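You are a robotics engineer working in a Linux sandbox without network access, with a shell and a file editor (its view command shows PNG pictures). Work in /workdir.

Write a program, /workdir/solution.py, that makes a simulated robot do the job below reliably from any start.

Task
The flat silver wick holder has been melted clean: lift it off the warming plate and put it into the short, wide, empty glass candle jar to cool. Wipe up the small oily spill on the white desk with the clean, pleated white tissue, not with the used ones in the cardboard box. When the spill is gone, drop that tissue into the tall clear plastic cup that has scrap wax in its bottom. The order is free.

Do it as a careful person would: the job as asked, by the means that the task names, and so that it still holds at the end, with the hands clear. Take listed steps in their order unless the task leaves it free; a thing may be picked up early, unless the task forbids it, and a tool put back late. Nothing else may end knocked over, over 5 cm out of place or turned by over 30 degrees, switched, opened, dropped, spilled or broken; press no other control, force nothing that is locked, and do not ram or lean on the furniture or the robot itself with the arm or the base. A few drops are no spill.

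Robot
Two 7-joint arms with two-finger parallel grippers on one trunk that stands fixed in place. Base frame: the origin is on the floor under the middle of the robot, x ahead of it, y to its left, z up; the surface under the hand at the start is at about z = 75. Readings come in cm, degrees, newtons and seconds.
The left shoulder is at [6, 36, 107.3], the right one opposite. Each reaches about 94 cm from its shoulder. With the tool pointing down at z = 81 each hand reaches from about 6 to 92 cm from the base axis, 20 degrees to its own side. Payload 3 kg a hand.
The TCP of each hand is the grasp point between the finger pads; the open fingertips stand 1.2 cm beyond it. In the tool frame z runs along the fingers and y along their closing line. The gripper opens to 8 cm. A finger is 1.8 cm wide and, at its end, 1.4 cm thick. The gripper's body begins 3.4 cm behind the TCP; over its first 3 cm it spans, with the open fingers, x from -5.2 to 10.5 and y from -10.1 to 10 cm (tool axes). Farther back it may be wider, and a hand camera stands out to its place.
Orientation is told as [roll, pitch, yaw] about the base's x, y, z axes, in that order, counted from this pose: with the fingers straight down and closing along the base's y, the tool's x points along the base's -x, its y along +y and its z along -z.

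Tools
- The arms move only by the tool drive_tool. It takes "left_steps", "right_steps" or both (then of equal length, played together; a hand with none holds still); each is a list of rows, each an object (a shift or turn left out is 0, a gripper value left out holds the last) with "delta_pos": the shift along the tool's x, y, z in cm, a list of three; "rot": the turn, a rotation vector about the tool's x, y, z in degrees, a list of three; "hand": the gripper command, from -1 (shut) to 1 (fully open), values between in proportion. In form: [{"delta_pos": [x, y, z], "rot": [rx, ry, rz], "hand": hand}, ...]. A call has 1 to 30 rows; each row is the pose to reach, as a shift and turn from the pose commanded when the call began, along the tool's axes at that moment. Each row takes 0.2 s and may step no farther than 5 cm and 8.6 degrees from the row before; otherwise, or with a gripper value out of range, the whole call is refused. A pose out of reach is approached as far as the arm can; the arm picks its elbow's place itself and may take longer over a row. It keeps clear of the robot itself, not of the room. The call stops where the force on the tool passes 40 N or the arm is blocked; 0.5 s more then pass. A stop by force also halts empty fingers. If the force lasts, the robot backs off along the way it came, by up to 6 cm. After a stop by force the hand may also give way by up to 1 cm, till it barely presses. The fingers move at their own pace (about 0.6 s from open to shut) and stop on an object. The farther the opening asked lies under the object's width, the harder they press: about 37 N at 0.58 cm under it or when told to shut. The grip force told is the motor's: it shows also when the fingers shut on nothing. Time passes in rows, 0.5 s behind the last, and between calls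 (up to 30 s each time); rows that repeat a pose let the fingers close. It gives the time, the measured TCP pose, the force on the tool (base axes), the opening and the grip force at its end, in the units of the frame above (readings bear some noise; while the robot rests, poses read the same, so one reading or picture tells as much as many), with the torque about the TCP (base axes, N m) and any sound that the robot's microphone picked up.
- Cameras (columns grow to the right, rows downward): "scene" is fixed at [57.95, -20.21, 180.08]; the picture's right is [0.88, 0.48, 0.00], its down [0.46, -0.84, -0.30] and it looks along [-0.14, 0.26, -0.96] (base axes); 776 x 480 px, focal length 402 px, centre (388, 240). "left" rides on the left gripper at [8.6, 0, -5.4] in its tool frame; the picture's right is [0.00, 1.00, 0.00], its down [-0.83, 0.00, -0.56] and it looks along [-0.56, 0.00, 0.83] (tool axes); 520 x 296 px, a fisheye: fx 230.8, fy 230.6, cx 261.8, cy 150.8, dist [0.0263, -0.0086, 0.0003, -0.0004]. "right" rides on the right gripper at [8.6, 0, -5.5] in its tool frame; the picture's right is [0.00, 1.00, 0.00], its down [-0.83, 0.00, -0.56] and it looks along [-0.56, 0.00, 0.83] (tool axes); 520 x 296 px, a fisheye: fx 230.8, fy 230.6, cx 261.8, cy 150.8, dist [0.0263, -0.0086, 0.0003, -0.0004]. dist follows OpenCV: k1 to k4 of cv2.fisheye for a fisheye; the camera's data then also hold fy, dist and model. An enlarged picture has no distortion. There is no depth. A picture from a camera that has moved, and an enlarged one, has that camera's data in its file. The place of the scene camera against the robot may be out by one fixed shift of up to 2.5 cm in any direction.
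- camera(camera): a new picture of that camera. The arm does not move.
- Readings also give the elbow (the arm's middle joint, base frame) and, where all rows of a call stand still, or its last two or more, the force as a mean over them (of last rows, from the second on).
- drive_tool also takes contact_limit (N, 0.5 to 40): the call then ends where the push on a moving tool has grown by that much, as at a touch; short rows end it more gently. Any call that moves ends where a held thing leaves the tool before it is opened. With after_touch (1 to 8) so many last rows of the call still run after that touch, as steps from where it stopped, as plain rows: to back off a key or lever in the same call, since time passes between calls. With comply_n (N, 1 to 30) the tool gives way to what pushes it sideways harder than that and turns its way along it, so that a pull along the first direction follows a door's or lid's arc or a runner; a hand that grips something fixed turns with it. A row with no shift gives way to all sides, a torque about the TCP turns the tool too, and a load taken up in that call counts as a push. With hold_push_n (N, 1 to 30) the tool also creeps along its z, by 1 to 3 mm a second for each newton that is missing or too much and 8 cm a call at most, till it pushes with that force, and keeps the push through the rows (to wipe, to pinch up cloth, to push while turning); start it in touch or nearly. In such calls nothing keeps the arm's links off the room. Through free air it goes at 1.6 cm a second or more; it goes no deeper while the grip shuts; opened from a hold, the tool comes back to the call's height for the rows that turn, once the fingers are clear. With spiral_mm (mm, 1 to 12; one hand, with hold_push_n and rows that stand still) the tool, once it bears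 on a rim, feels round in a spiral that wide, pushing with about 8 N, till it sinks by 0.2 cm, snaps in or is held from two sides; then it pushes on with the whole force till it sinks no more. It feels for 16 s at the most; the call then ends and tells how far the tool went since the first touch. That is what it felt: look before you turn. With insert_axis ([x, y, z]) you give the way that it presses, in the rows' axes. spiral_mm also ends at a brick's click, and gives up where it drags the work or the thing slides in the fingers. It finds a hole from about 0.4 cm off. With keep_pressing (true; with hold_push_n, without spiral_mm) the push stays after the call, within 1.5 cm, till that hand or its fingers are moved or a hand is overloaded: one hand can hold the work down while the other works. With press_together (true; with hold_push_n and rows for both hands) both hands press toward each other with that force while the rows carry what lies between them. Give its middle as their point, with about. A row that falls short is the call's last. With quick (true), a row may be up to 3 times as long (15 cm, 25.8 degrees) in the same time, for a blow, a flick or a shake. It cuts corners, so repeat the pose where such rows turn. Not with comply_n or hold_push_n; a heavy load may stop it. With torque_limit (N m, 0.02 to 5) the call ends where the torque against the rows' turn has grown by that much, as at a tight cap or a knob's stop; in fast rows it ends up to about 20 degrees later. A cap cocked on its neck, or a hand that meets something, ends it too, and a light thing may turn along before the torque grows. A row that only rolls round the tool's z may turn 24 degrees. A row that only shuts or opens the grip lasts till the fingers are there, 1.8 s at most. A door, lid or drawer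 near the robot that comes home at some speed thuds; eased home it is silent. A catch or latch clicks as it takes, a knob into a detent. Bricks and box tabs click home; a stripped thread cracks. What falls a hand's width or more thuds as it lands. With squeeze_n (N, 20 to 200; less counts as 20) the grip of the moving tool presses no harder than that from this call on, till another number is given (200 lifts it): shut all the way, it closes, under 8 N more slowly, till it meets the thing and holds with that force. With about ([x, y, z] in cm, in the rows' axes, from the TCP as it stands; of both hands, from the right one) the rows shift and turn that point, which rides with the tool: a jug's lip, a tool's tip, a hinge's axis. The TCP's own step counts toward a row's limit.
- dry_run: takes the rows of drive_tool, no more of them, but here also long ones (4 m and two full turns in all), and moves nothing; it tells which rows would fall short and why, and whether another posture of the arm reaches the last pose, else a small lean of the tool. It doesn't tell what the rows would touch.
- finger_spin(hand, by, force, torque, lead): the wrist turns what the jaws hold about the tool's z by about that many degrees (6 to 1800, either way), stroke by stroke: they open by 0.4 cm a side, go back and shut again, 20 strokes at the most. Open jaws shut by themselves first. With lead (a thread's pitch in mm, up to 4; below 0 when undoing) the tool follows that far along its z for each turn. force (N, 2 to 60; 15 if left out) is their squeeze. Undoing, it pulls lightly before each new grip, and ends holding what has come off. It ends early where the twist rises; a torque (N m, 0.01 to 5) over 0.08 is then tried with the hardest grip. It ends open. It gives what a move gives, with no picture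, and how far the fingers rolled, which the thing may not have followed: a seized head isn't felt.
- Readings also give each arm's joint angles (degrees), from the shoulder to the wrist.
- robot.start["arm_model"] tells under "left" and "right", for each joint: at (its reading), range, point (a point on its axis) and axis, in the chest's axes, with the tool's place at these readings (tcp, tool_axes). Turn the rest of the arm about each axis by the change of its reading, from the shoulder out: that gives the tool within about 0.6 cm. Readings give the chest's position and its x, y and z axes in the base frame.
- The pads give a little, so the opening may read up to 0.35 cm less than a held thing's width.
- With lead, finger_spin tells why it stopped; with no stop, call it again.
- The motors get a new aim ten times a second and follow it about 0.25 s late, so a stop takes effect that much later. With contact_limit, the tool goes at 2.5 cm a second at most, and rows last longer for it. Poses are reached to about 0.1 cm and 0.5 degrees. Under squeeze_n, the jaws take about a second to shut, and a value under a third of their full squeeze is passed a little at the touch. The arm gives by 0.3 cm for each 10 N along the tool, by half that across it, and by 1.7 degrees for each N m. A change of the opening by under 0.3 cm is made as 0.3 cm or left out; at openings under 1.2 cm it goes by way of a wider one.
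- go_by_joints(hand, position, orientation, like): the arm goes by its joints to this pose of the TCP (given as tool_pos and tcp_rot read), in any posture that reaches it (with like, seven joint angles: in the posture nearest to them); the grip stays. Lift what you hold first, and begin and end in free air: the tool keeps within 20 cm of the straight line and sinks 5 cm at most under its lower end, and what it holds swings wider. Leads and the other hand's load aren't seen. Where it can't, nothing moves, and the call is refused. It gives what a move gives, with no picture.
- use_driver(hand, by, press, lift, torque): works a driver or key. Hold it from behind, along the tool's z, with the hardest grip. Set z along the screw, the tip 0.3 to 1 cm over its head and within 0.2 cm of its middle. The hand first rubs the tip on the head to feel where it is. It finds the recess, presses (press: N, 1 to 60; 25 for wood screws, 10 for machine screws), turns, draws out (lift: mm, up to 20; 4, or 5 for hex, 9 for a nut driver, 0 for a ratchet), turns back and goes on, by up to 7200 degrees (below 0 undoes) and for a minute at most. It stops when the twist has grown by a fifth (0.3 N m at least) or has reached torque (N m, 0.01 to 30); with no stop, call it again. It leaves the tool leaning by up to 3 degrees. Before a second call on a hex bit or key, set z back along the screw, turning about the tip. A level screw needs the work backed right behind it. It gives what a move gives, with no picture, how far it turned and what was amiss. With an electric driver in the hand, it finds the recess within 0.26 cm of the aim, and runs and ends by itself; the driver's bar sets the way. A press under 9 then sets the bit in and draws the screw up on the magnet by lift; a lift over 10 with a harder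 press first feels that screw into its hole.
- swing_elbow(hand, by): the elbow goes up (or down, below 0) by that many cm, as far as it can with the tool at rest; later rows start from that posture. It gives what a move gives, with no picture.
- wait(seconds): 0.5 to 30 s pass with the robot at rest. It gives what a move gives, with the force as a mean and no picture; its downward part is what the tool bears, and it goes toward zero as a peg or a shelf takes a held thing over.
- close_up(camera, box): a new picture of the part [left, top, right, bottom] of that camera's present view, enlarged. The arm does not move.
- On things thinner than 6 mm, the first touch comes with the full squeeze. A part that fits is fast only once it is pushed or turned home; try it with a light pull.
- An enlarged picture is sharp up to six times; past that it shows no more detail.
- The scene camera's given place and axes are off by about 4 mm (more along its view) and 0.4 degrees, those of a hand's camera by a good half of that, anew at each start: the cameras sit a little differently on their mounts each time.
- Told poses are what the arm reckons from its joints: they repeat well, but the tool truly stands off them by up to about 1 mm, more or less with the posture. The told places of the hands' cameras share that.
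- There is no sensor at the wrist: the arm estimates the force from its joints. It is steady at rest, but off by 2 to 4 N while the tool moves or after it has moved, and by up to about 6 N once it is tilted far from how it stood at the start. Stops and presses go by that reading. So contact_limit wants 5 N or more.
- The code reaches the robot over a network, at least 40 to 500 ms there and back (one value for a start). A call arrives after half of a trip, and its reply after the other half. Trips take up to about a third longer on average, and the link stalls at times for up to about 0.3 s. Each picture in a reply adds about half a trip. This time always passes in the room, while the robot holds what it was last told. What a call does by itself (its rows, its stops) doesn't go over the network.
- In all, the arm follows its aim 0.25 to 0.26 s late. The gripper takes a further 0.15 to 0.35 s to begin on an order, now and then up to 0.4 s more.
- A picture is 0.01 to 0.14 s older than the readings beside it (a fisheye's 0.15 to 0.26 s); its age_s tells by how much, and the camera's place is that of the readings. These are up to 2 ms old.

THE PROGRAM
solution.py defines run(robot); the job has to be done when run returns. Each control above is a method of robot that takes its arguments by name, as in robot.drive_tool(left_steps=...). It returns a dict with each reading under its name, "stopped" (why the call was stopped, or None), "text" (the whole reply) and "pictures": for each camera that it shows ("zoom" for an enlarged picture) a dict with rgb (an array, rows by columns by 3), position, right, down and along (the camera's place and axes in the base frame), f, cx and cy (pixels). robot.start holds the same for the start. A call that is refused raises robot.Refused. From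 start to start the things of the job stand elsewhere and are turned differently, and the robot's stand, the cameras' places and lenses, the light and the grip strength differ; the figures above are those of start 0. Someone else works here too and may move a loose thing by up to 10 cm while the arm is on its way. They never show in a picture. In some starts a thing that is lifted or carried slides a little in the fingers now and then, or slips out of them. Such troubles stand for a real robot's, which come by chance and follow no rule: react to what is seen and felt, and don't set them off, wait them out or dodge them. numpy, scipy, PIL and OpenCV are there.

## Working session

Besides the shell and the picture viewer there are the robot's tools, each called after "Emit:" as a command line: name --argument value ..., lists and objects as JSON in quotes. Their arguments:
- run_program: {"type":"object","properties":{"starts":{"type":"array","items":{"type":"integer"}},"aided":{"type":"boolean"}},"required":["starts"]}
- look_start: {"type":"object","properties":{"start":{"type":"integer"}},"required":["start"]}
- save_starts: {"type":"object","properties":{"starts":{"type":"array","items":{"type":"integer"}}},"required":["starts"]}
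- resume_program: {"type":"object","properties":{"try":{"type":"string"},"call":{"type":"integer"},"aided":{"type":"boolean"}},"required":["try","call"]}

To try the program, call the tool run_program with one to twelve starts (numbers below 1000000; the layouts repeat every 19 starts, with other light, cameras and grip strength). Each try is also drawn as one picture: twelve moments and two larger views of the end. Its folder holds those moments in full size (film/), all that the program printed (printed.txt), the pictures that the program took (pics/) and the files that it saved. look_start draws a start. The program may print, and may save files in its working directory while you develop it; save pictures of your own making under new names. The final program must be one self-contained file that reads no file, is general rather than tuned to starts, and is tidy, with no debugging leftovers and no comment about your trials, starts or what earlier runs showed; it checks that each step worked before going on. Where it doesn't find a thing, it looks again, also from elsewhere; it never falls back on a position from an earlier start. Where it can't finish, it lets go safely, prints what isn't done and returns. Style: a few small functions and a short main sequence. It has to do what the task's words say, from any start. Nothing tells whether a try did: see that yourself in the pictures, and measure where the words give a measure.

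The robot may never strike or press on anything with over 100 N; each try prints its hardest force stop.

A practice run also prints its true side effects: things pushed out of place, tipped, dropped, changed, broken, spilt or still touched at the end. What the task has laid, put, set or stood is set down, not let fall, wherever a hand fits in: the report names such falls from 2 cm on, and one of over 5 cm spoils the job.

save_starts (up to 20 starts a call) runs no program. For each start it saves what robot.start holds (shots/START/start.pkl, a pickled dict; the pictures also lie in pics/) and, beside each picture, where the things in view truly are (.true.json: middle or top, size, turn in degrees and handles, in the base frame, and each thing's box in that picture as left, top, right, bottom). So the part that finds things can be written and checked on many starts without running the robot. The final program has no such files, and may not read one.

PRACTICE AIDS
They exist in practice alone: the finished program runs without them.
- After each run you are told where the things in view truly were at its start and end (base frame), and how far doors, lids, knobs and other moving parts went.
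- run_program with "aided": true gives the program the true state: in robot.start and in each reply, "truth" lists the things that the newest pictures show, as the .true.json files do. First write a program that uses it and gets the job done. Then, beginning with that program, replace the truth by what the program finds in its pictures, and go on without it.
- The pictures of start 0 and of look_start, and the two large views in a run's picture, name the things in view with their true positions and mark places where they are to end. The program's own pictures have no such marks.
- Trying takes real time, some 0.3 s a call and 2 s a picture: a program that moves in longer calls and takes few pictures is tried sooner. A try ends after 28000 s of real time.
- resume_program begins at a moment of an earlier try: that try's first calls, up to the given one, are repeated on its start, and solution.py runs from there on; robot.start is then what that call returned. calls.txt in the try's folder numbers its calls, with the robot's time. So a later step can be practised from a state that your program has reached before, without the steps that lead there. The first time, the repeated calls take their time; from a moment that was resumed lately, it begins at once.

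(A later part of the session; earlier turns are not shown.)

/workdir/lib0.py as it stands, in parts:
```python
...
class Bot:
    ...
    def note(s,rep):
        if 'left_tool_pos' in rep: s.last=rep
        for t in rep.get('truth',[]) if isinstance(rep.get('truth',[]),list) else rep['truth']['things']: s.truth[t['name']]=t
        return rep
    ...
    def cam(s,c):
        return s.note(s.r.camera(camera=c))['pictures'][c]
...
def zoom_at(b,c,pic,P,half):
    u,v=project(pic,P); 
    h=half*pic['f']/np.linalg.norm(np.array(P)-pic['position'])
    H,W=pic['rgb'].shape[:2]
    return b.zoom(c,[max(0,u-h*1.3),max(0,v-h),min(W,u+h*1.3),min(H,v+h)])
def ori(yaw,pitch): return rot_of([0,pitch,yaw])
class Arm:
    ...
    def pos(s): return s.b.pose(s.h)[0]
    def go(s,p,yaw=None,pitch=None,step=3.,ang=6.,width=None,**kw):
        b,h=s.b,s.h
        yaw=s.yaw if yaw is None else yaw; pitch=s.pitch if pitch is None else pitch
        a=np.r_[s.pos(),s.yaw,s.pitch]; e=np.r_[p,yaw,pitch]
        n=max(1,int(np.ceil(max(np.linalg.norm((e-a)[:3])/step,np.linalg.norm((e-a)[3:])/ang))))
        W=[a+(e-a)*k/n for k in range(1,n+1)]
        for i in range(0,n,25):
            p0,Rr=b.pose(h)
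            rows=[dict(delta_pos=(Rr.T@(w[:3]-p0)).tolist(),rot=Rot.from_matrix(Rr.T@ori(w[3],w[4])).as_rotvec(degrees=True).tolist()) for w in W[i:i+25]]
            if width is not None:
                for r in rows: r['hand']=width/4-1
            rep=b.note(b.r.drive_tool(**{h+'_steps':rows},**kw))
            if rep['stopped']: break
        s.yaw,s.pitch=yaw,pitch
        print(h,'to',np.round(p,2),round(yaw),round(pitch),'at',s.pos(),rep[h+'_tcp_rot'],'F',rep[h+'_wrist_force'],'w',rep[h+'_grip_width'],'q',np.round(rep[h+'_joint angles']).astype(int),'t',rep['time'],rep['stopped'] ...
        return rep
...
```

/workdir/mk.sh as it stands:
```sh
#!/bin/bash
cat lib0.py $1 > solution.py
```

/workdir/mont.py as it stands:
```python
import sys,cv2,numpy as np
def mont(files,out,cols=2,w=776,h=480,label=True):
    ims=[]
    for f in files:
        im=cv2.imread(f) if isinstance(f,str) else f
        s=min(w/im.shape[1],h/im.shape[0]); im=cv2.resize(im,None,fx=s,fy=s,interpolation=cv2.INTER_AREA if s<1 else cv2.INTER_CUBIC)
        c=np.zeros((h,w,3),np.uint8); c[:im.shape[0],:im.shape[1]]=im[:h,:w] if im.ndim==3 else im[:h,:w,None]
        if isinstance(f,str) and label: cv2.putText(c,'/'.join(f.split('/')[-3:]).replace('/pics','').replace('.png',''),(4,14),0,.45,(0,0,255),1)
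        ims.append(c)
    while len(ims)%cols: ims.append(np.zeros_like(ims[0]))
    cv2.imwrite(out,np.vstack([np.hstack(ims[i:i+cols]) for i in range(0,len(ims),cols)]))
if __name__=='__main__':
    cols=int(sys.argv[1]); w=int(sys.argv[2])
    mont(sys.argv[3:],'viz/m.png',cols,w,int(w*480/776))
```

View /workdir/viz/m.png

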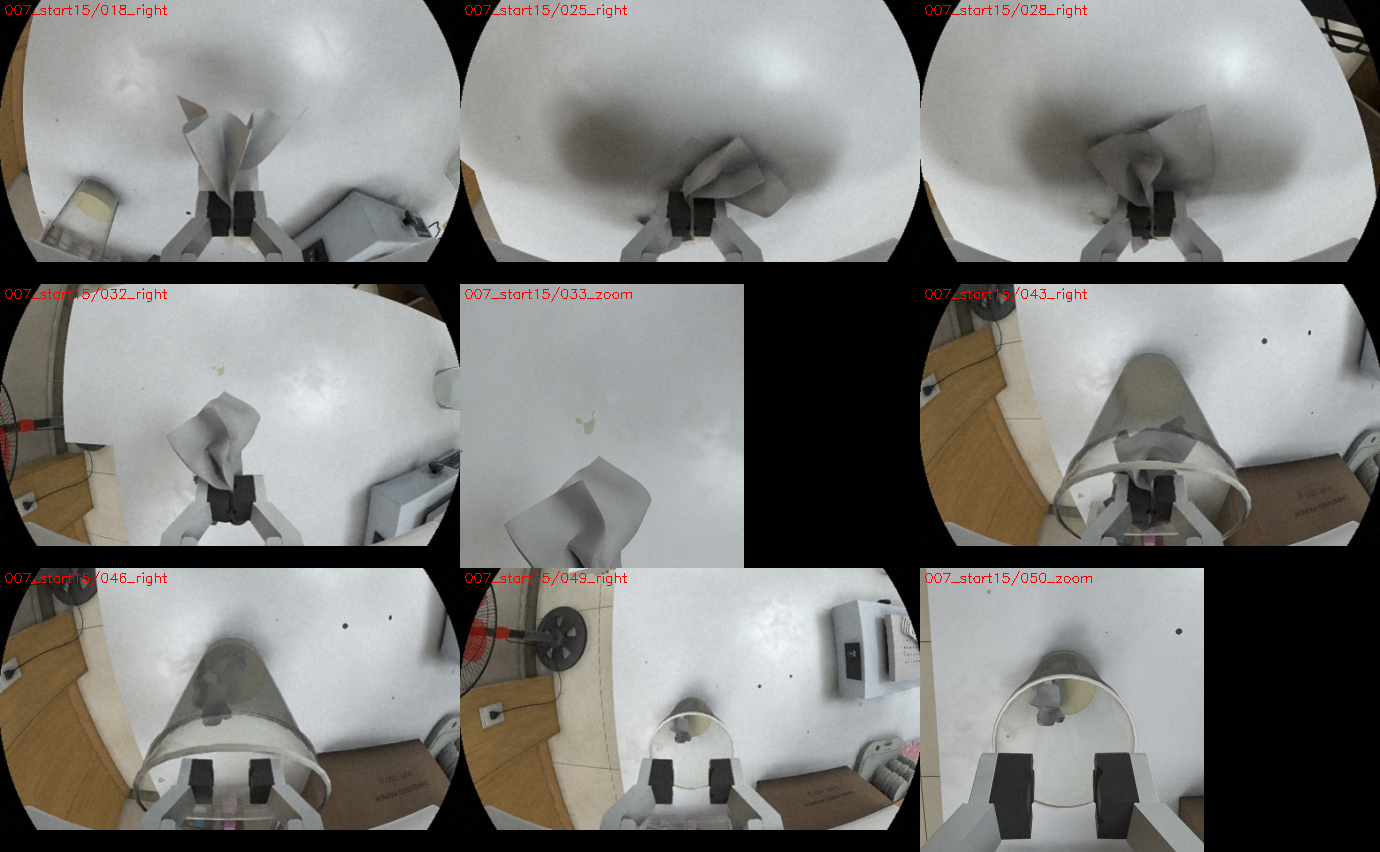

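```bash
cd /workdir; cat > e6.py <<'EOF'
import json
def look(A,P,dist,lean,yaw,half,log,tag):
    P=np.array(P,float); R=ori(yaw,30-lean); a=ori(yaw,-lean)[:,2]
    C=P-a*dist; p=C-R@np.array([8.6,0,-5.4])
    A.go(p,yaw,30-lean,step=4.5,ang=8); A.b.note(A.b.r.wait(seconds=.5))
    pic=A.b.cam(A.h); z=zoom_at(A.b,A.h,pic,P,half); log.append((tag,pic,z,dict(A.b.truth)))
def run(robot):
    b=Bot(robot); L=Arm(b,'left'); A=Arm(b,'right'); log=[]
    for x,pitch in ((38,20),(56,20),(72,10)):
        L.go([x,22,110],0,pitch,step=4.5); A.go([x,-20,110],0,pitch,step=4.5); b.note(robot.wait(seconds=.5))
        for h in ('left','right'): log.append(('survey',b.cam(h),None,dict(b.truth)))
    T=b.truth; A.go([45,-40,115],0,0,step=4.5)
    for lean,yaw in ((5,0),(20,-60)): look(L,T['waxy wick holder']['centre'],20,lean,yaw,8,log,'holder')
    L.go(np.r_[L.pos()[:2],105],0,0)
    for lean,yaw in ((0,0),(20,-90)): look(L,np.array(T['empty candle jar']['centre'])+[0,0,4.4],24,lean,yaw,8,log,'jar')
    L.go([45,42,115],0,0,step=4.5)
    tc=np.array(T['tissue']['centre'])
    for lean,yaw in ((5,0),(20,50)): look(A,T['tissue']['centre'],30,lean,yaw,10,log,'tissue')
    look(A,tc+[-17,-4.5,0],28,0,0,8,log,'spill')
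    A.go(np.r_[A.pos()[:2],108])
    for lean,yaw in ((25,20),): look(A,np.array(T['plastic cup']['centre'])+[0,0,7.5],24,lean,yaw,8,log,'cup')
    pickle.dump(log,open('log.pkl','wb'))
EOF
sed -i "s/^        print(h,'to',np.round(p,2)/        if rep['stopped'] or np.linalg.norm(s.pos()-p)>.5: print(h,'to',np.round(p,2)/" lib0.py; ./mk.sh e6.py
```

```text
(no output)
```

Emit:
run_program --starts '[19,21]' --aided true

```text
start 19: the program ran to its end; ended at 68 s after 51 calls; force stops 0; side effects: none; picture: runs/008_start19/film.png
truly, at the start (base frame, cm): waxy wick holder middle [68.7, 14.8, 86.5], turned -87.0 degrees; empty candle jar middle [37.4, 27.8, 79.4], turned 67.0 degrees; tissue middle [63.9, -12.7, 75.5], its own corners [[56.7, -11.7, 75.0], [62.5, -19.8, 75.2], [71.1, -13.8, 75.4], [65.1, -5.5, 75.0]], 85% lying open; plastic cup middle [63.8, -26.2, 82.5], turned -7.0 degrees; front box flap middle [92.1, 3.1, 97.4], turned to 181.1 degrees (shut 0.0, open 200.0); warming plate dial middle [60.2, 17.5, 79.5], turned to 0.0 degrees (shut 0.0, open 210.0); warming plate middle [69.1, 20.1, 80.6], turned -82.0 degrees
truly, at the end (base frame, cm): waxy wick holder middle [68.7, 14.8, 86.5], turned -87.0 degrees; empty candle jar middle [37.4, 27.8, 79.4], turned 67.0 degrees; tissue middle [63.9, -12.7, 75.5], its own corners [[56.7, -11.7, 75.0], [62.5, -19.8, 75.2], [71.1, -13.8, 75.4], [65.1, -5.5, 75.0]], 85% lying open; plastic cup middle [63.8, -26.2, 82.5], turned -7.0 degrees; warming plate switch middle [71.8, 5.5, 80.6], turned to -0.0 degrees (shut 0.0, open 24.0); heat gun switch middle [65.8, 54.0, 80.3], turned to -0.0 degrees (shut 0.0, open 24.0); heat gun middle [65.0, 50.2, 77.4], turned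 -103.0 degrees; front box flap middle [92.1, 3.1, 97.4], turned to 181.1 degrees (shut 0.0, open 200.0)
truly, parts that move: front box flap turns from 0 (shut) to 200 (open) degrees: 181.1 at the start, 181.1 to 181.1 on the way, 181.1 at the end; warming plate dial turns from 0 (shut) to 210 (open) degrees: 0 at the start, 0 to 0 on the way, 0 at the end; warming plate switch turns from 0 (shut) to 24 (open) degrees: -0 at the start, -0 to -0 on the way, -0 at the end; heat gun switch turns from 0 (shut) to 24 (open) degrees: -0 at the start, -0 to -0 on the way, -0 at the end; left box flap turns from 0 (shut) to 200 (open) degrees: 158.1 at the start, 158.1 to 158.1 on the way, 158.1 at the end; tare key slides from 0 (shut) to 2 (open) mm: -0 at the start, -0 to -0 on the way, -0 at the end; right box flap turns from 0 (shut) to 200 (open) degrees: 136.1 at the start, 136.1 to 136.1 on the way, 136.1 at the end

start 21: the program ran to its end; ended at 74 s after 51 calls; force stops 0; side effects: none; picture: runs/008_start21/film.png
truly, at the start (base frame, cm): waxy wick holder middle [55.7, 35.3, 86.6], turned -81.0 degrees; empty candle jar middle [40.8, 39.5, 79.4], turned 175.0 degrees; tissue middle [53.9, -2.7, 75.5], its own corners [[46.7, -1.7, 75.0], [52.5, -9.8, 75.2], [61.1, -3.8, 75.4], [55.1, 4.5, 75.0]], 85% lying open; plastic cup middle [77.5, -8.0, 82.5], turned -84.0 degrees; front box flap middle [82.1, 13.1, 97.4], turned to 181.1 degrees (shut 0.0, open 200.0); right box flap middle [95.5, -0.8, 100.2], turned to 136.1 degrees (shut 0.0, open 200.0); warming plate dial middle [50.2, 27.5, 79.5], turned to 0.0 degrees (shut 0.0, open 210.0); warming plate middle [59.1, 30.1, 80.6], turned -82.0 degrees; used tissue middle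 [87.8, 12.9, 95.9], its own corners [[85.9, 13.3, 98.5], [86.5, 11.3, 97.9], [91.2, 9.5, 94.3], [87.9, 17.5, 95.4]], 90% lying open; soft wad of shredded paper middle [91.3, 7.9, 89.8]; warming plate switch middle [61.8, 15.6, 80.6], turned to -0.0 degrees (shut 0.0, open 24.0)
truly, at the end (base frame, cm): waxy wick holder middle [55.7, 35.3, 86.6], turned -81.0 degrees; empty candle jar middle [40.8, 39.5, 79.4], turned 175.0 degrees; tissue middle [53.9, -2.7, 75.5], its own corners [[46.7, -1.7, 75.0], [52.5, -9.8, 75.2], [61.1, -3.8, 75.4], [55.1, 4.5, 75.0]], 85% lying open; plastic cup middle [77.5, -8.0, 82.5], turned -84.0 degrees; right box flap middle [95.5, -0.8, 100.2], turned to 136.1 degrees (shut 0.0, open 200.0); front box flap middle [82.1, 13.1, 97.4], turned to 181.1 degrees (shut 0.0, open 200.0); used tissue middle [87.8, 12.9, 95.9], its own corners [[85.9, 13.3, 98.5], [86.5, 11.3, 97.9], [91.2, 9.5, 94.3], [87.9, 17.5, 95.4]], 90% lying open; soft wad of shredded paper middle [91.3, 7.9, 89.8]; dye bottle cap middle [96.4, -11.1, 81.1], turned -54.0 degrees; silicone stirrer middle [98.0, -12.6, 82.4], turned -116.0 degrees; pressed bale of shredded paper middle [99.2, 8.4, 90.9], turned -88.0 degrees; dye bottle cap middle [96.4, -16.0, 81.1], turned -125.0 degrees; dye bottle cap middle [99.4, -9.6, 81.1], turned -78.0 degrees; dye bottle cap middle [97.1, -19.2, 81.1], turned -96.0 degrees; dye bottle middle [96.4, -11.1, 78.6], turned -54.0 degrees; dye bottle cap middle [99.6, -16.0, 81.1], turned -90.0 degrees
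truly, parts that move: front box flap turns from 0 (shut) to 200 (open) degrees: 181.1 at the start, 181.1 to 181.1 on the way, 181.1 at the end; right box flap turns from 0 (shut) to 200 (open) degrees: 136.1 at the start, 136.1 to 136.1 on the way, 136.1 at the end; warming plate dial turns from 0 (shut) to 210 (open) degrees: 0 at the start, 0 to 0 on the way, 0 at the end; warming plate switch turns from 0 (shut) to 24 (open) degrees: -0 at the start, -0 to -0 on the way, -0 at the end; left box flap turns from 0 (shut) to 200 (open) degrees: 158.1 at the start, 158.1 to 158.1 on the way, 158.1 at the end; tare key slides from 0 (shut) to 2 (open) mm: -0 at the start, -0 to -0 on the way, -0 at the end; back box flap turns from 0 (shut) to 200 (open) degrees: 89 at the start, 89 to 89 on the way, 89 at the end; heat gun switch turns from 0 (shut) to 24 (open) degrees: -0 at the start, -0 to -0 on the way, -0 at the end
```

```bash
cd /workdir; ls runs/008_start19; cat > v1.py <<'EOF'
import pickle,sys,cv2
from mont import mont
log=pickle.load(open(sys.argv[1]+'/log.pkl','rb'))
mont([p['rgb'][:,:,::-1] for t,p,z,_ in log if t=='survey'],'viz/a.png',3,520,296)
mont([z['rgb'][:,:,::-1] for t,p,z,_ in log if t!='survey'],'viz/b.png',5,312,296)
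import numpy as np
cv2.imwrite('viz/m.png',np.vstack([cv2.imread('viz/a.png'),cv2.imread('viz/b.png')]))
EOF
python3 v1.py runs/008_start21
```

```text
calls.txt
film
film.png
log.pkl
pics
printed.txt
solution.py
```

View /workdir/viz/m.png

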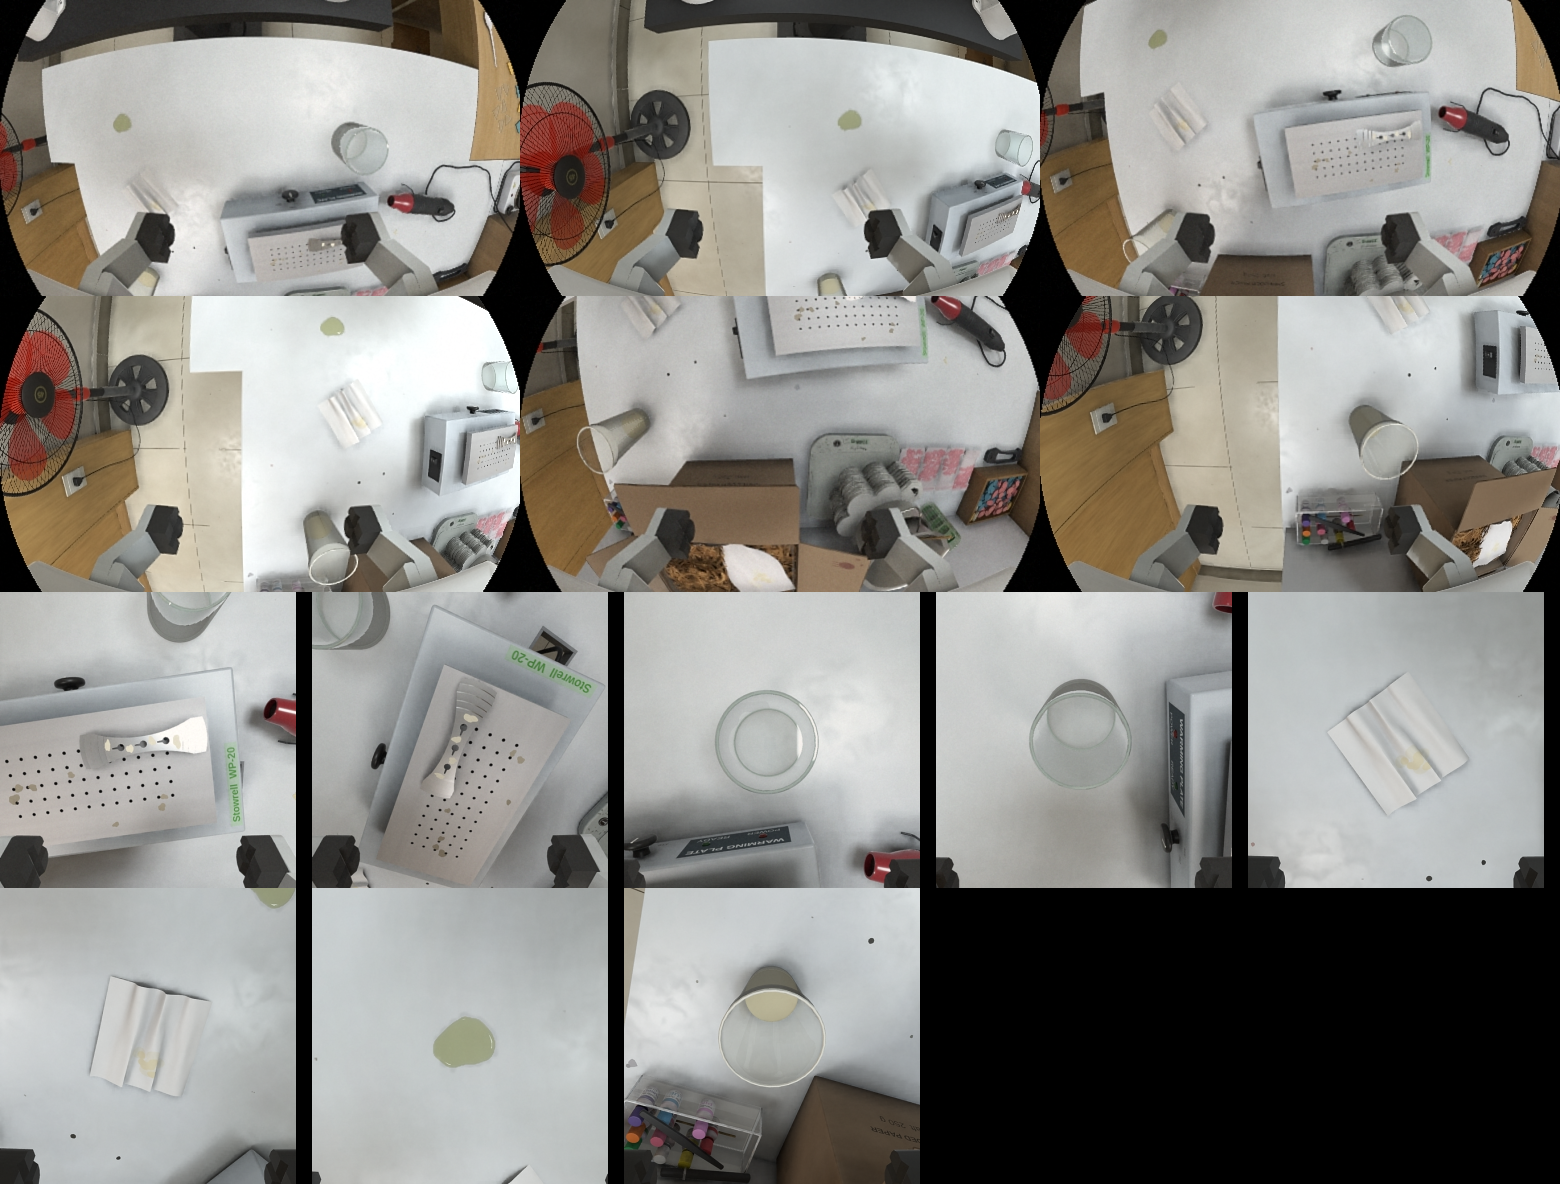

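Emit:
run_program --starts '[20,22,23,24,25,26,27,28,29]' --aided true

```text
start 20: the program ran to its end; ended at 66 s after 51 calls; force stops 0; side effects: none; picture: runs/009_start20/film.png
truly, at the start (base frame, cm): waxy wick holder middle [66.0, 19.7, 86.6], turned 90.0 degrees; empty candle jar middle [31.1, 23.9, 79.4], turned -27.0 degrees; tissue middle [58.9, -12.7, 75.5], its own corners [[51.7, -11.7, 75.0], [57.5, -19.8, 75.2], [66.1, -13.8, 75.4], [60.1, -5.5, 75.0]], 85% lying open; plastic cup middle [63.5, -26.1, 82.5], turned -79.0 degrees; warming plate dial middle [55.2, 17.5, 79.5], turned to 0.0 degrees (shut 0.0, open 210.0); warming plate middle [64.1, 20.1, 80.6], turned -82.0 degrees; warming plate switch middle [66.8, 5.5, 80.6], turned to -0.0 degrees (shut 0.0, open 24.0); front box flap middle [87.1, 3.1, 97.4], turned to 181.1 degrees (shut 0.0, open 200.0)
truly, at the end (base frame, cm): waxy wick holder middle [66.0, 19.7, 86.6], turned 90.0 degrees; empty candle jar middle [31.1, 23.9, 79.4], turned -27.0 degrees; tissue middle [58.9, -12.7, 75.5], its own corners [[51.7, -11.7, 75.0], [57.5, -19.8, 75.2], [66.1, -13.8, 75.4], [60.1, -5.5, 75.0]], 85% lying open; plastic cup middle [63.5, -26.1, 82.5], turned -79.0 degrees; heat gun switch middle [60.8, 54.0, 80.3], turned to -0.0 degrees (shut 0.0, open 24.0); front box flap middle [87.1, 3.1, 97.4], turned to 181.1 degrees (shut 0.0, open 200.0); heat gun middle [60.0, 50.2, 77.4], turned -103.0 degrees; warming plate switch middle [66.8, 5.5, 80.6], turned to -0.0 degrees (shut 0.0, open 24.0); heat gun cord middle [64.9, 75.1, 94.7]; warming plate dial middle [55.2, 17.5, 79.5], turned to 0.0 degrees (shut 0.0, open 210.0)
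truly, parts that move: warming plate dial turns from 0 (shut) to 210 (open) degrees: 0 at the start, 0 to 0 on the way, 0 at the end; warming plate switch turns from 0 (shut) to 24 (open) degrees: -0 at the start, -0 to -0 on the way, -0 at the end; front box flap turns from 0 (shut) to 200 (open) degrees: 181.1 at the start, 181.1 to 181.1 on the way, 181.1 at the end; heat gun switch turns from 0 (shut) to 24 (open) degrees: -0 at the start, -0 to -0 on the way, -0 at the end; left box flap turns from 0 (shut) to 200 (open) degrees: 158.1 at the start, 158.1 to 158.1 on the way, 158.1 at the end; right box flap turns from 0 (shut) to 200 (open) degrees: 136.1 at the start, 136.1 to 136.1 on the way, 136.1 at the end; tare key slides from 0 (shut) to 2 (open) mm: -0 at the start, -0 to -0 on the way, -0 at the end

start 22: the program ran to its end; ended at 57 s after 51 calls; force stops 0; side effects: none; picture: runs/009_start22/film.png
truly, at the start (base frame, cm): waxy wick holder middle [62.0, 26.6, 86.6], turned 4.0 degrees; empty candle jar middle [33.1, 8.0, 79.4], turned -28.0 degrees; tissue middle [58.9, -12.7, 75.5], its own corners [[51.7, -11.7, 75.0], [57.5, -19.8, 75.2], [66.1, -13.8, 75.4], [60.1, -5.5, 75.0]], 85% lying open; plastic cup middle [67.0, -24.5, 82.5], turned 171.0 degrees; front box flap middle [87.1, 3.1, 97.4], turned to 181.1 degrees (shut 0.0, open 200.0); warming plate middle [64.1, 20.1, 80.6], turned -82.0 degrees; warming plate dial middle [55.2, 17.5, 79.5], turned to 0.0 degrees (shut 0.0, open 210.0); right box flap middle [100.5, -10.8, 100.2], turned to 136.1 degrees (shut 0.0, open 200.0); warming plate switch middle [66.8, 5.6, 80.6], turned to -0.0 degrees (shut 0.0, open 24.0); left box flap middle [99.4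, 19.0, 98.8], turned to 158.1 degrees (shut 0.0, open 200.0); used tissue middle [92.8, 2.9, 95.9], its own corners [[90.9, 3.3, 98.5], [91.5, 1.3, 97.9], [96.2, -0.5, 94.3], [92.9, 7.5, 95.4]], 90% lying open
truly, at the end (base frame, cm): waxy wick holder middle [62.0, 26.6, 86.6], turned 4.0 degrees; empty candle jar middle [33.1, 8.0, 79.4], turned -28.0 degrees; tissue middle [58.9, -12.7, 75.5], its own corners [[51.7, -11.7, 75.0], [57.5, -19.8, 75.2], [66.1, -13.8, 75.4], [60.1, -5.5, 75.0]], 85% lying open; plastic cup middle [67.0, -24.5, 82.5], turned 171.0 degrees; front box flap middle [87.1, 3.1, 97.4], turned to 181.1 degrees (shut 0.0, open 200.0); right box flap middle [100.5, -10.8, 100.2], turned to 136.1 degrees (shut 0.0, open 200.0); warming plate switch middle [66.8, 5.6, 80.6], turned to -0.0 degrees (shut 0.0, open 24.0); heat gun switch middle [60.8, 54.1, 80.3], turned to -0.0 degrees (shut 0.0, open 24.0); used tissue middle [92.8, 2.9, 95.9], its own corners [[90.9, 3.3, 98.5], [91.5, 1.3, 97.9], [96.2, -0.5, 94.3], [92.9, 7.5, 95.4]], 90% lying open; heat gun middle [60.0, 50.2, 77.4], turned -103.0 degrees; soft wad of shredded paper middle [96.3, -2.1, 89.8]; dye bottle cap middle [101.4, -26.0, 81.1], turned -125.0 degrees; heat gun cord middle [64.8, 75.1, 94.7]; dye bottle cap middle [101.4, -21.1, 81.1], turned -54.0 degrees; silicone stirrer middle [103.0, -22.6, 82.4], turned -116.0 degrees; warming plate dial middle [55.2, 17.5, 79.5], turned to 0.0 degrees (shut 0.0, open 210.0)
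truly, parts that move: front box flap turns from 0 (shut) to 200 (open) degrees: 181.1 at the start, 181.1 to 181.1 on the way, 181.1 at the end; warming plate dial turns from 0 (shut) to 210 (open) degrees: 0 at the start, 0 to 0 on the way, 0 at the end; right box flap turns from 0 (shut) to 200 (open) degrees: 136.1 at the start, 136.1 to 136.1 on the way, 136.1 at the end; warming plate switch turns from 0 (shut) to 24 (open) degrees: -0 at the start, -0 to -0 on the way, -0 at the end; left box flap turns from 0 (shut) to 200 (open) degrees: 158.1 at the start, 158.1 to 158.1 on the way, 158.1 at the end; heat gun switch turns from 0 (shut) to 24 (open) degrees: -0 at the start, -0 to -0 on the way, -0 at the end; tare key slides from 0 (shut) to 2 (open) mm: -0 at the start, -0 to -0 on the way, -0 at the end

start 23: the program ran to its end; ended at 65 s after 51 calls; force stops 0; side effects: none; picture: runs/009_start23/film.png
truly, at the start (base frame, cm): waxy wick holder middle [62.7, 23.6, 86.6], turned -94.0 degrees; empty candle jar middle [37.1, 27.8, 79.4], turned 10.0 degrees; tissue middle [58.9, -12.7, 75.5], its own corners [[51.7, -11.7, 75.0], [57.5, -19.8, 75.2], [66.1, -13.8, 75.4], [60.1, -5.5, 75.0]], 85% lying open; plastic cup middle [54.1, -26.3, 82.5], turned -22.0 degrees; warming plate dial middle [55.2, 17.5, 79.5], turned to 0.0 degrees (shut 0.0, open 210.0); warming plate middle [64.1, 20.1, 80.6], turned -82.0 degrees; front box flap middle [87.1, 3.1, 97.4], turned to 181.1 degrees (shut 0.0, open 200.0)
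truly, at the end (base frame, cm): waxy wick holder middle [62.7, 23.6, 86.6], turned -94.0 degrees; empty candle jar middle [37.1, 27.8, 79.4], turned 10.0 degrees; tissue middle [58.9, -12.7, 75.5], its own corners [[51.7, -11.7, 75.0], [57.5, -19.8, 75.2], [66.1, -13.8, 75.4], [60.1, -5.5, 75.0]], 85% lying open; plastic cup middle [54.1, -26.3, 82.5], turned -22.0 degrees; heat gun switch middle [60.8, 54.1, 80.3], turned to -0.0 degrees (shut 0.0, open 24.0); heat gun middle [60.0, 50.2, 77.4], turned -103.0 degrees; heat gun cord middle [64.8, 75.1, 94.7]; warming plate dial middle [55.2, 17.5, 79.5], turned to 0.0 degrees (shut 0.0, open 210.0)
truly, parts that move: warming plate dial turns from 0 (shut) to 210 (open) degrees: 0 at the start, 0 to 0 on the way, 0 at the end; front box flap turns from 0 (shut) to 200 (open) degrees: 181.1 at the start, 181.1 to 181.1 on the way, 181.1 at the end; heat gun switch turns from 0 (shut) to 24 (open) degrees: -0 at the start, -0 to -0 on the way, -0 at the end; left box flap turns from 0 (shut) to 200 (open) degrees: 158.1 at the start, 158.1 to 158.1 on the way, 158.1 at the end; warming plate switch turns from 0 (shut) to 24 (open) degrees: -0 at the start, -0 to -0 on the way, -0 at the end; tare key slides from 0 (shut) to 2 (open) mm: -0 at the start, -0 to -0 on the way, -0 at the end; right box flap turns from 0 (shut) to 200 (open) degrees: 136.1 at the start, 136.1 to 136.1 on the way, 136.1 at the end

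start 24: the program ran to its end; ended at 76 s after 51 calls; force stops 0; side effects: none; picture: runs/009_start24/film.png
truly, at the start (base frame, cm): waxy wick holder middle [62.7, 17.0, 86.6], turned -113.0 degrees; empty candle jar middle [34.2, 19.8, 79.4], turned 24.0 degrees; tissue middle [58.9, -12.7, 75.5], its own corners [[51.7, -11.7, 75.0], [57.5, -19.8, 75.2], [66.1, -13.8, 75.4], [60.1, -5.5, 75.0]], 85% lying open; plastic cup middle [80.8, -22.1, 82.5], turned 146.0 degrees; warming plate dial middle [55.2, 17.5, 79.5], turned to 0.0 degrees (shut 0.0, open 210.0); warming plate middle [64.1, 20.1, 80.6], turned -82.0 degrees; front box flap middle [87.1, 3.1, 97.4], turned to 181.1 degrees (shut 0.0, open 200.0)
truly, at the end (base frame, cm): waxy wick holder middle [62.7, 17.0, 86.6], turned -113.0 degrees; empty candle jar middle [34.2, 19.8, 79.4], turned 24.0 degrees; tissue middle [58.9, -12.7, 75.5], its own corners [[51.7, -11.7, 75.0], [57.5, -19.8, 75.2], [66.1, -13.8, 75.4], [60.1, -5.5, 75.0]], 85% lying open; plastic cup middle [80.8, -22.1, 82.5], turned 146.0 degrees; right box flap middle [100.5, -10.9, 100.2], turned to 136.1 degrees (shut 0.0, open 200.0); front box flap middle [87.1, 3.1, 97.4], turned to 181.1 degrees (shut 0.0, open 200.0); used tissue middle [92.8, 2.9, 95.9], its own corners [[90.9, 3.3, 98.5], [91.5, 1.3, 97.9], [96.2, -0.5, 94.3], [92.9, 7.4, 95.4]], 90% lying open; soft wad of shredded paper middle [96.3, -2.1, 89.8]; dye bottle cap middle [101.4, -21.1, 81.1], turned -54.0 degrees; dye bottle cap middle [101.4, -26.0, 81.1], turned -125.0 degrees; silicone stirrer middle [103.0, -22.6, 82.4], turned -116.0 degrees; dye bottle cap middle [102.1, -29.2, 81.1], turned -96.0 degrees; dye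 bottle cap middle [104.4, -19.6, 81.1], turned -78.0 degrees; dye bottle cap middle [104.6, -26.0, 81.1], turned -90.0 degrees; dye bottle middle [101.4, -21.1, 78.6], turned -54.0 degrees; dye bottle middle [101.4, -26.0, 78.6], turned -125.0 degrees
truly, parts that move: warming plate dial turns from 0 (shut) to 210 (open) degrees: 0 at the start, 0 to 0 on the way, 0 at the end; front box flap turns from 0 (shut) to 200 (open) degrees: 181.1 at the start, 181.1 to 181.1 on the way, 181.1 at the end; heat gun switch turns from 0 (shut) to 24 (open) degrees: -0 at the start, -0 to -0 on the way, -0 at the end; left box flap turns from 0 (shut) to 200 (open) degrees: 158.1 at the start, 158.1 to 158.1 on the way, 158.1 at the end; warming plate switch turns from 0 (shut) to 24 (open) degrees: -0 at the start, -0 to -0 on the way, -0 at the end; right box flap turns from 0 (shut) to 200 (open) degrees: 136.1 at the start, 136.1 to 136.1 on the way, 136.1 at the end; tare key slides from 0 (shut) to 2 (open) mm: -0 at the start, -0 to -0 on the way, -0 at the end

start 25: the program ran to its end; ended at 54 s after 51 calls; force stops 0; side effects: none; picture: runs/009_start25/film.png
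truly, at the start (base frame, cm): waxy wick holder middle [68.5, 22.3, 86.6], turned -16.0 degrees; empty candle jar middle [50.3, -1.7, 79.4], turned 36.0 degrees; tissue middle [63.9, -12.7, 75.5], its own corners [[56.7, -11.7, 75.0], [62.5, -19.8, 75.2], [71.1, -13.8, 75.4], [65.1, -5.5, 75.0]], 85% lying open; plastic cup middle [72.6, -28.7, 82.5], turned -44.0 degrees; warming plate middle [69.1, 20.1, 80.6], turned -82.0 degrees; warming plate dial middle [60.2, 17.5, 79.5], turned to 0.0 degrees (shut 0.0, open 210.0); front box flap middle [92.1, 3.1, 97.4], turned to 181.1 degrees (shut 0.0, open 200.0); warming plate switch middle [71.8, 5.6, 80.6], turned to -0.0 degrees (shut 0.0, open 24.0); used tissue middle [97.8, 2.9, 95.9], its own corners [[95.9, 3.3, 98.5], [96.5, 1.3, 97.9], [101.2, -0.5, 94.3], [97.9, 7.5, 95.4]], 90% lying open; left box flap middle [104.4, 19.0, 98.8], turned to 158.1 degrees (shut 0.0, open 200.0); pressed bale of shredded paper middle [100.7, 8.8, 90.4], turned -88.0 degrees
truly, at the end (base frame, cm): waxy wick holder middle [68.5, 22.3, 86.6], turned -16.0 degrees; empty candle jar middle [50.3, -1.7, 79.4], turned 36.0 degrees; tissue middle [63.9, -12.7, 75.5], its own corners [[56.7, -11.7, 75.0], [62.5, -19.8, 75.2], [71.1, -13.8, 75.4], [65.1, -5.5, 75.0]], 85% lying open; plastic cup middle [72.6, -28.7, 82.5], turned -44.0 degrees; front box flap middle [92.1, 3.1, 97.4], turned to 181.1 degrees (shut 0.0, open 200.0); right box flap middle [105.5, -10.8, 100.2], turned to 136.1 degrees (shut 0.0, open 200.0); heat gun switch middle [65.8, 54.1, 80.3], turned to -0.0 degrees (shut 0.0, open 24.0); heat gun middle [65.0, 50.2, 77.4], turned -103.0 degrees; warming plate switch middle [71.8, 5.6, 80.6], turned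 to -0.0 degrees (shut 0.0, open 24.0); dye bottle cap middle [106.4, -26.0, 81.1], turned -125.0 degrees; used tissue middle [97.8, 2.9, 95.9], its own corners [[95.9, 3.3, 98.5], [96.5, 1.3, 97.9], [101.2, -0.5, 94.3], [97.9, 7.5, 95.4]], 90% lying open; dye bottle cap middle [107.1, -29.2, 81.1], turned -96.0 degrees; soft wad of shredded paper middle [101.3, -2.1, 89.8]; dye bottle cap middle [106.4, -21.1, 81.1], turned -54.0 degrees; silicone stirrer middle [108.0, -22.6, 82.4], turned -116.0 degrees
truly, parts that move: warming plate dial turns from 0 (shut) to 210 (open) degrees: 0 at the start, 0 to 0 on the way, 0 at the end; front box flap turns from 0 (shut) to 200 (open) degrees: 181.1 at the start, 181.1 to 181.1 on the way, 181.1 at the end; warming plate switch turns from 0 (shut) to 24 (open) degrees: -0 at the start, -0 to -0 on the way, -0 at the end; left box flap turns from 0 (shut) to 200 (open) degrees: 158.1 at the start, 158.1 to 158.1 on the way, 158.1 at the end; heat gun switch turns from 0 (shut) to 24 (open) degrees: -0 at the start, -0 to -0 on the way, -0 at the end; tare key slides from 0 (shut) to 2 (open) mm: -0 at the start, -0 to -0 on the way, -0 at the end; right box flap turns from 0 (shut) to 200 (open) degrees: 136.1 at the start, 136.1 to 136.1 on the way, 136.1 at the end

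start 26: the program ran to its end; ended at 57 s after 51 calls; force stops 0; side effects: none; picture: runs/009_start26/film.png
truly, at the start (base frame, cm): waxy wick holder middle [65.6, 16.1, 86.6], turned 27.0 degrees; empty candle jar middle [33.1, 5.0, 79.4], turned 178.0 degrees; tissue middle [58.9, -12.7, 75.5], its own corners [[51.7, -11.7, 75.0], [57.5, -19.8, 75.2], [66.1, -13.8, 75.4], [60.1, -5.5, 75.0]], 85% lying open; plastic cup middle [74.6, -7.8, 82.5], turned -120.0 degrees; front box flap middle [87.1, 3.1, 97.4], turned to 181.1 degrees (shut 0.0, open 200.0); warming plate middle [64.1, 20.1, 80.6], turned -82.0 degrees; warming plate dial middle [55.2, 17.5, 79.5], turned to 0.0 degrees (shut 0.0, open 210.0); warming plate switch middle [66.8, 5.6, 80.6], turned to -0.0 degrees (shut 0.0, open 24.0); used tissue middle [92.8, 2.9, 95.9], its own corners [[90.9, 3.3, 98.5], [91.5, 1.3, 97.9], [96.2, -0.5, 94.3], [92.9, 7.5, 95.4]], 90% lying open
truly, at the end (base frame, cm): waxy wick holder middle [65.6, 16.1, 86.6], turned 27.0 degrees; empty candle jar middle [33.1, 5.0, 79.4], turned 178.0 degrees; tissue middle [58.9, -12.7, 75.5], its own corners [[51.7, -11.7, 75.0], [57.5, -19.8, 75.2], [66.1, -13.8, 75.4], [60.1, -5.5, 75.0]], 85% lying open; plastic cup middle [74.6, -7.8, 82.5], turned -120.0 degrees; front box flap middle [87.1, 3.1, 97.4], turned to 181.1 degrees (shut 0.0, open 200.0); used tissue middle [92.8, 2.9, 95.9], its own corners [[90.9, 3.3, 98.5], [91.5, 1.3, 97.9], [96.2, -0.5, 94.3], [92.9, 7.5, 95.4]], 90% lying open; right box flap middle [100.5, -10.8, 100.2], turned to 136.1 degrees (shut 0.0, open 200.0); soft wad of shredded paper middle [96.3, -2.1, 89.8]; warming plate switch middle [66.8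, 5.6, 80.6], turned to -0.0 degrees (shut 0.0, open 24.0); pressed bale of shredded paper middle [95.7, 8.8, 90.4], turned -88.0 degrees; used tissue middle [100.3, 7.9, 95.1], its own corners [[95.4, 9.9, 95.0], [94.8, 3.0, 93.8], [108.0, 5.8, 95.0], [105.1, 14.8, 95.2]], 100% lying open; pressed bale of shredded paper middle [104.2, -1.6, 90.9], turned -88.0 degrees; cardboard box middle [100.0, 3.6, 86.0], turned -88.0 degrees; back box flap middle [108.4, 3.9, 101.8], turned to 89.0 degrees (shut 0.0, open 200.0); pressed bale of shredded paper middle [103.8, 9.2, 90.4], turned -88.0 degrees; left box flap middle [99.4, 19.0, 98.8], turned to 158.1 degrees (shut 0.0, open 200.0)
truly, parts that move: front box flap turns from 0 (shut) to 200 (open) degrees: 181.1 at the start, 181.1 to 181.1 on the way, 181.1 at the end; warming plate dial turns from 0 (shut) to 210 (open) degrees: 0 at the start, 0 to 0 on the way, 0 at the end; warming plate switch turns from 0 (shut) to 24 (open) degrees: -0 at the start, -0 to -0 on the way, -0 at the end; heat gun switch turns from 0 (shut) to 24 (open) degrees: -0 at the start, -0 to -0 on the way, -0 at the end; left box flap turns from 0 (shut) to 200 (open) degrees: 158.1 at the start, 158.1 to 158.1 on the way, 158.1 at the end; right box flap turns from 0 (shut) to 200 (open) degrees: 136.1 at the start, 136.1 to 136.1 on the way, 136.1 at the end; tare key slides from 0 (shut) to 2 (open) mm: -0 at the start, -0 to -0 on the way, -0 at the end; back box flap turns from 0 (shut) to 200 (open) degrees: 89 at the start, 89 to 89 on the way, 89 at the end

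start 27: the program ran to its end; ended at 57 s after 51 calls; force stops 0; side effects: none; picture: runs/009_start27/film.png
truly, at the start (base frame, cm): waxy wick holder middle [65.4, 22.2, 86.6], turned -9.0 degrees; empty candle jar middle [45.8, 6.6, 79.4], turned 113.0 degrees; tissue middle [58.9, -7.7, 75.5], its own corners [[51.7, -6.7, 75.0], [57.5, -14.8, 75.2], [66.1, -8.8, 75.4], [60.1, -0.5, 75.0]], 85% lying open; plastic cup middle [65.5, -22.5, 82.5], turned 140.0 degrees; front box flap middle [87.1, 8.1, 97.4], turned to 181.1 degrees (shut 0.0, open 200.0); warming plate middle [64.1, 25.1, 80.6], turned -82.0 degrees; used tissue middle [92.8, 7.9, 95.9], its own corners [[90.9, 8.3, 98.5], [91.5, 6.3, 97.9], [96.2, 4.5, 94.3], [92.9, 12.4, 95.4]], 90% lying open; left box flap middle [99.4, 24.0, 98.8], turned to 158.1 degrees (shut 0.0, open 200.0); warming plate switch middle [66.8, 10.5, 80.6], turned to -0.0 degrees (shut 0.0, open 24.0); warming plate dial middle [55.2, 22.5, 79.5], turned to 0.0 degrees (shut 0.0, open 210.0)
truly, at the end (base frame, cm): waxy wick holder middle [65.4, 22.2, 86.6], turned -9.0 degrees; empty candle jar middle [45.8, 6.6, 79.4], turned 113.0 degrees; tissue middle [58.9, -7.7, 75.5], its own corners [[51.7, -6.7, 75.0], [57.5, -14.8, 75.2], [66.1, -8.8, 75.4], [60.1, -0.5, 75.0]], 85% lying open; plastic cup middle [65.5, -22.5, 82.5], turned 140.0 degrees; front box flap middle [87.1, 8.1, 97.4], turned to 181.1 degrees (shut 0.0, open 200.0); warming plate dial middle [55.2, 22.5, 79.5], turned to 0.0 degrees (shut 0.0, open 210.0); heat gun switch middle [60.8, 59.0, 80.3], turned to -0.0 degrees (shut 0.0, open 24.0); heat gun middle [60.0, 55.2, 77.4], turned -103.0 degrees; warming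 plate switch middle [66.8, 10.5, 80.6], turned to -0.0 degrees (shut 0.0, open 24.0); warming plate middle [64.1, 25.1, 80.6], turned -82.0 degrees; used tissue middle [92.8, 7.9, 95.9], its own corners [[90.9, 8.3, 98.5], [91.5, 6.3, 97.9], [96.2, 4.5, 94.3], [92.9, 12.4, 95.4]], 90% lying open; soft wad of shredded paper middle [96.3, 2.9, 89.8]
truly, parts that move: front box flap turns from 0 (shut) to 200 (open) degrees: 181.1 at the start, 181.1 to 181.1 on the way, 181.1 at the end; left box flap turns from 0 (shut) to 200 (open) degrees: 158.1 at the start, 158.1 to 158.1 on the way, 158.1 at the end; warming plate switch turns from 0 (shut) to 24 (open) degrees: -0 at the start, -0 to -0 on the way, -0 at the end; warming plate dial turns from 0 (shut) to 210 (open) degrees: 0 at the start, 0 to 0 on the way, 0 at the end; tare key slides from 0 (shut) to 2 (open) mm: -0 at the start, -0 to -0 on the way, -0 at the end; right box flap turns from 0 (shut) to 200 (open) degrees: 136.1 at the start, 136.1 to 136.1 on the way, 136.1 at the end; heat gun switch turns from 0 (shut) to 24 (open) degrees: -0 at the start, -0 to -0 on the way, -0 at the end

start 28: the program ran to its end; ended at 56 s after 51 calls; force stops 0; side effects: none; picture: runs/009_start28/film.png
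truly, at the start (base frame, cm): waxy wick holder middle [68.1, 22.5, 86.6], turned 49.0 degrees; empty candle jar middle [48.7, 34.0, 79.4], turned -36.0 degrees; tissue middle [63.9, -12.7, 75.5], its own corners [[56.7, -11.7, 75.0], [62.5, -19.8, 75.2], [71.1, -13.8, 75.4], [65.1, -5.5, 75.0]], 85% lying open; plastic cup middle [77.6, -19.4, 82.5], turned 48.0 degrees; warming plate dial middle [60.2, 17.5, 79.5], turned to 0.0 degrees (shut 0.0, open 210.0); warming plate middle [69.1, 20.1, 80.6], turned -82.0 degrees; warming plate switch middle [71.8, 5.5, 80.6], turned to -0.0 degrees (shut 0.0, open 24.0)
truly, at the end (base frame, cm): waxy wick holder middle [68.1, 22.5, 86.6], turned 49.0 degrees; empty candle jar middle [48.7, 34.0, 79.4], turned -36.0 degrees; tissue middle [63.9, -12.7, 75.5], its own corners [[56.7, -11.7, 75.0], [62.5, -19.8, 75.2], [71.1, -13.8, 75.4], [65.1, -5.5, 75.0]], 85% lying open; plastic cup middle [77.6, -19.4, 82.5], turned 48.0 degrees; front box flap middle [92.1, 3.1, 97.4], turned to 181.1 degrees (shut 0.0, open 200.0); right box flap middle [105.5, -10.9, 100.2], turned to 136.1 degrees (shut 0.0, open 200.0); used tissue middle [97.8, 2.9, 95.9], its own corners [[95.9, 3.3, 98.5], [96.5, 1.3, 97.9], [101.2, -0.5, 94.3], [97.9, 7.4, 95.4]], 90% lying open; soft wad of shredded paper middle [101.3, -2.1, 89.8]; warming plate switch middle [71.8, 5.5, 80.6], turned to -0.0 degrees (shut 0.0, open 24.0); dye bottle cap middle [106.4, -21.1, 81.1], turned -54.0 degrees; dye bottle cap middle [106.4, -26.0, 81.1], turned -125.0 degrees; silicone stirrer middle [108.0, -22.6, 82.4], turned -116.0 degrees; dye bottle cap middle [107.1, -29.2, 81.1], turned -96.0 degrees; pressed bale of shredded paper middle [109.2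, -1.7, 90.9], turned -88.0 degrees; pressed bale of shredded paper middle [100.7, 8.8, 90.4], turned -88.0 degrees; dye bottle middle [106.4, -21.1, 78.6], turned -54.0 degrees
truly, parts that move: warming plate dial turns from 0 (shut) to 210 (open) degrees: 0 at the start, 0 to 0 on the way, 0 at the end; warming plate switch turns from 0 (shut) to 24 (open) degrees: -0 at the start, -0 to -0 on the way, -0 at the end; front box flap turns from 0 (shut) to 200 (open) degrees: 181.1 at the start, 181.1 to 181.1 on the way, 181.1 at the end; heat gun switch turns from 0 (shut) to 24 (open) degrees: -0 at the start, -0 to -0 on the way, -0 at the end; left box flap turns from 0 (shut) to 200 (open) degrees: 158.1 at the start, 158.1 to 158.1 on the way, 158.1 at the end; tare key slides from 0 (shut) to 2 (open) mm: -0 at the start, -0 to -0 on the way, -0 at the end; right box flap turns from 0 (shut) to 200 (open) degrees: 136.1 at the start, 136.1 to 136.1 on the way, 136.1 at the end

start 29: the program ran to its end; ended at 59 s after 51 calls; force stops 0; side effects: none; picture: runs/009_start29/film.png
truly, at the start (base frame, cm): waxy wick holder middle [62.3, 28.2, 86.6], turned 162.0 degrees; empty candle jar middle [33.7, 32.2, 79.4], turned -93.0 degrees; tissue middle [58.9, -7.7, 75.5], its own corners [[51.7, -6.7, 75.0], [57.5, -14.8, 75.2], [66.1, -8.8, 75.4], [60.1, -0.5, 75.0]], 85% lying open; plastic cup middle [81.4, -17.6, 82.5], turned -48.0 degrees; warming plate middle [64.1, 25.1, 80.6], turned -82.0 degrees; warming plate dial middle [55.2, 22.5, 79.5], turned to 0.0 degrees (shut 0.0, open 210.0); front box flap middle [87.1, 8.1, 97.4], turned to 181.1 degrees (shut 0.0, open 200.0); heat gun switch middle [60.8, 59.0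, 80.3], turned to -0.0 degrees (shut 0.0, open 24.0); heat gun middle [60.0, 55.2, 77.4], turned -103.0 degrees; warming plate switch middle [66.8, 10.5, 80.6], turned to -0.0 degrees (shut 0.0, open 24.0); right box flap middle [100.5, -5.9, 100.2], turned to 136.1 degrees (shut 0.0, open 200.0)
truly, at the end (base frame, cm): waxy wick holder middle [62.3, 28.2, 86.6], turned 162.0 degrees; empty candle jar middle [33.7, 32.2, 79.4], turned -93.0 degrees; tissue middle [58.9, -7.7, 75.5], its own corners [[51.7, -6.7, 75.0], [57.5, -14.8, 75.2], [66.1, -8.8, 75.4], [60.1, -0.5, 75.0]], 85% lying open; plastic cup middle [81.4, -17.6, 82.5], turned -48.0 degrees; right box flap middle [100.5, -5.9, 100.2], turned to 136.1 degrees (shut 0.0, open 200.0); front box flap middle [87.1, 8.1, 97.4], turned to 181.1 degrees (shut 0.0, open 200.0); soft wad of shredded paper middle [96.3, 2.9, 89.8]; used tissue middle [92.8, 7.9, 95.9], its own corners [[90.9, 8.3, 98.5], [91.5, 6.3, 97.9], [96.2, 4.5, 94.3], [92.9, 12.4, 95.4]], 90% lying open; dye bottle cap middle [101.4, -16.1, 81.1], turned -54.0 degrees; dye bottle cap middle [101.4, -21.0, 81.1], turned -125.0 degrees; silicone stirrer middle [103.0, -17.6, 82.4], turned -116.0 degrees; dye bottle cap middle [102.1, -24.2, 81.1], turned -96.0 degrees; dye bottle cap middle [104.4, -14.6, 81.1], turned -78.0 degrees; dye bottle cap middle [104.6, -21.0, 81.1], turned -90.0 degrees; dye bottle middle [101.4, -16.1, 78.6], turned -54.0 degrees; dye bottle middle [101.4, -21.0, 78.6], turned -125.0 degrees
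truly, parts that move: warming plate dial turns from 0 (shut) to 210 (open) degrees: 0 at the start, 0 to 0 on the way, 0 at the end; front box flap turns from 0 (shut) to 200 (open) degrees: 181.1 at the start, 181.1 to 181.1 on the way, 181.1 at the end; heat gun switch turns from 0 (shut) to 24 (open) degrees: -0 at the start, -0 to -0 on the way, -0 at the end; warming plate switch turns from 0 (shut) to 24 (open) degrees: -0 at the start, -0 to -0 on the way, -0 at the end; right box flap turns from 0 (shut) to 200 (open) degrees: 136.1 at the start, 136.1 to 136.1 on the way, 136.1 at the end; left box flap turns from 0 (shut) to 200 (open) degrees: 158.1 at the start, 158.1 to 158.1 on the way, 158.1 at the end; tare key slides from 0 (shut) to 2 (open) mm: -0 at the start, -0 to -0 on the way, -0 at the end
```

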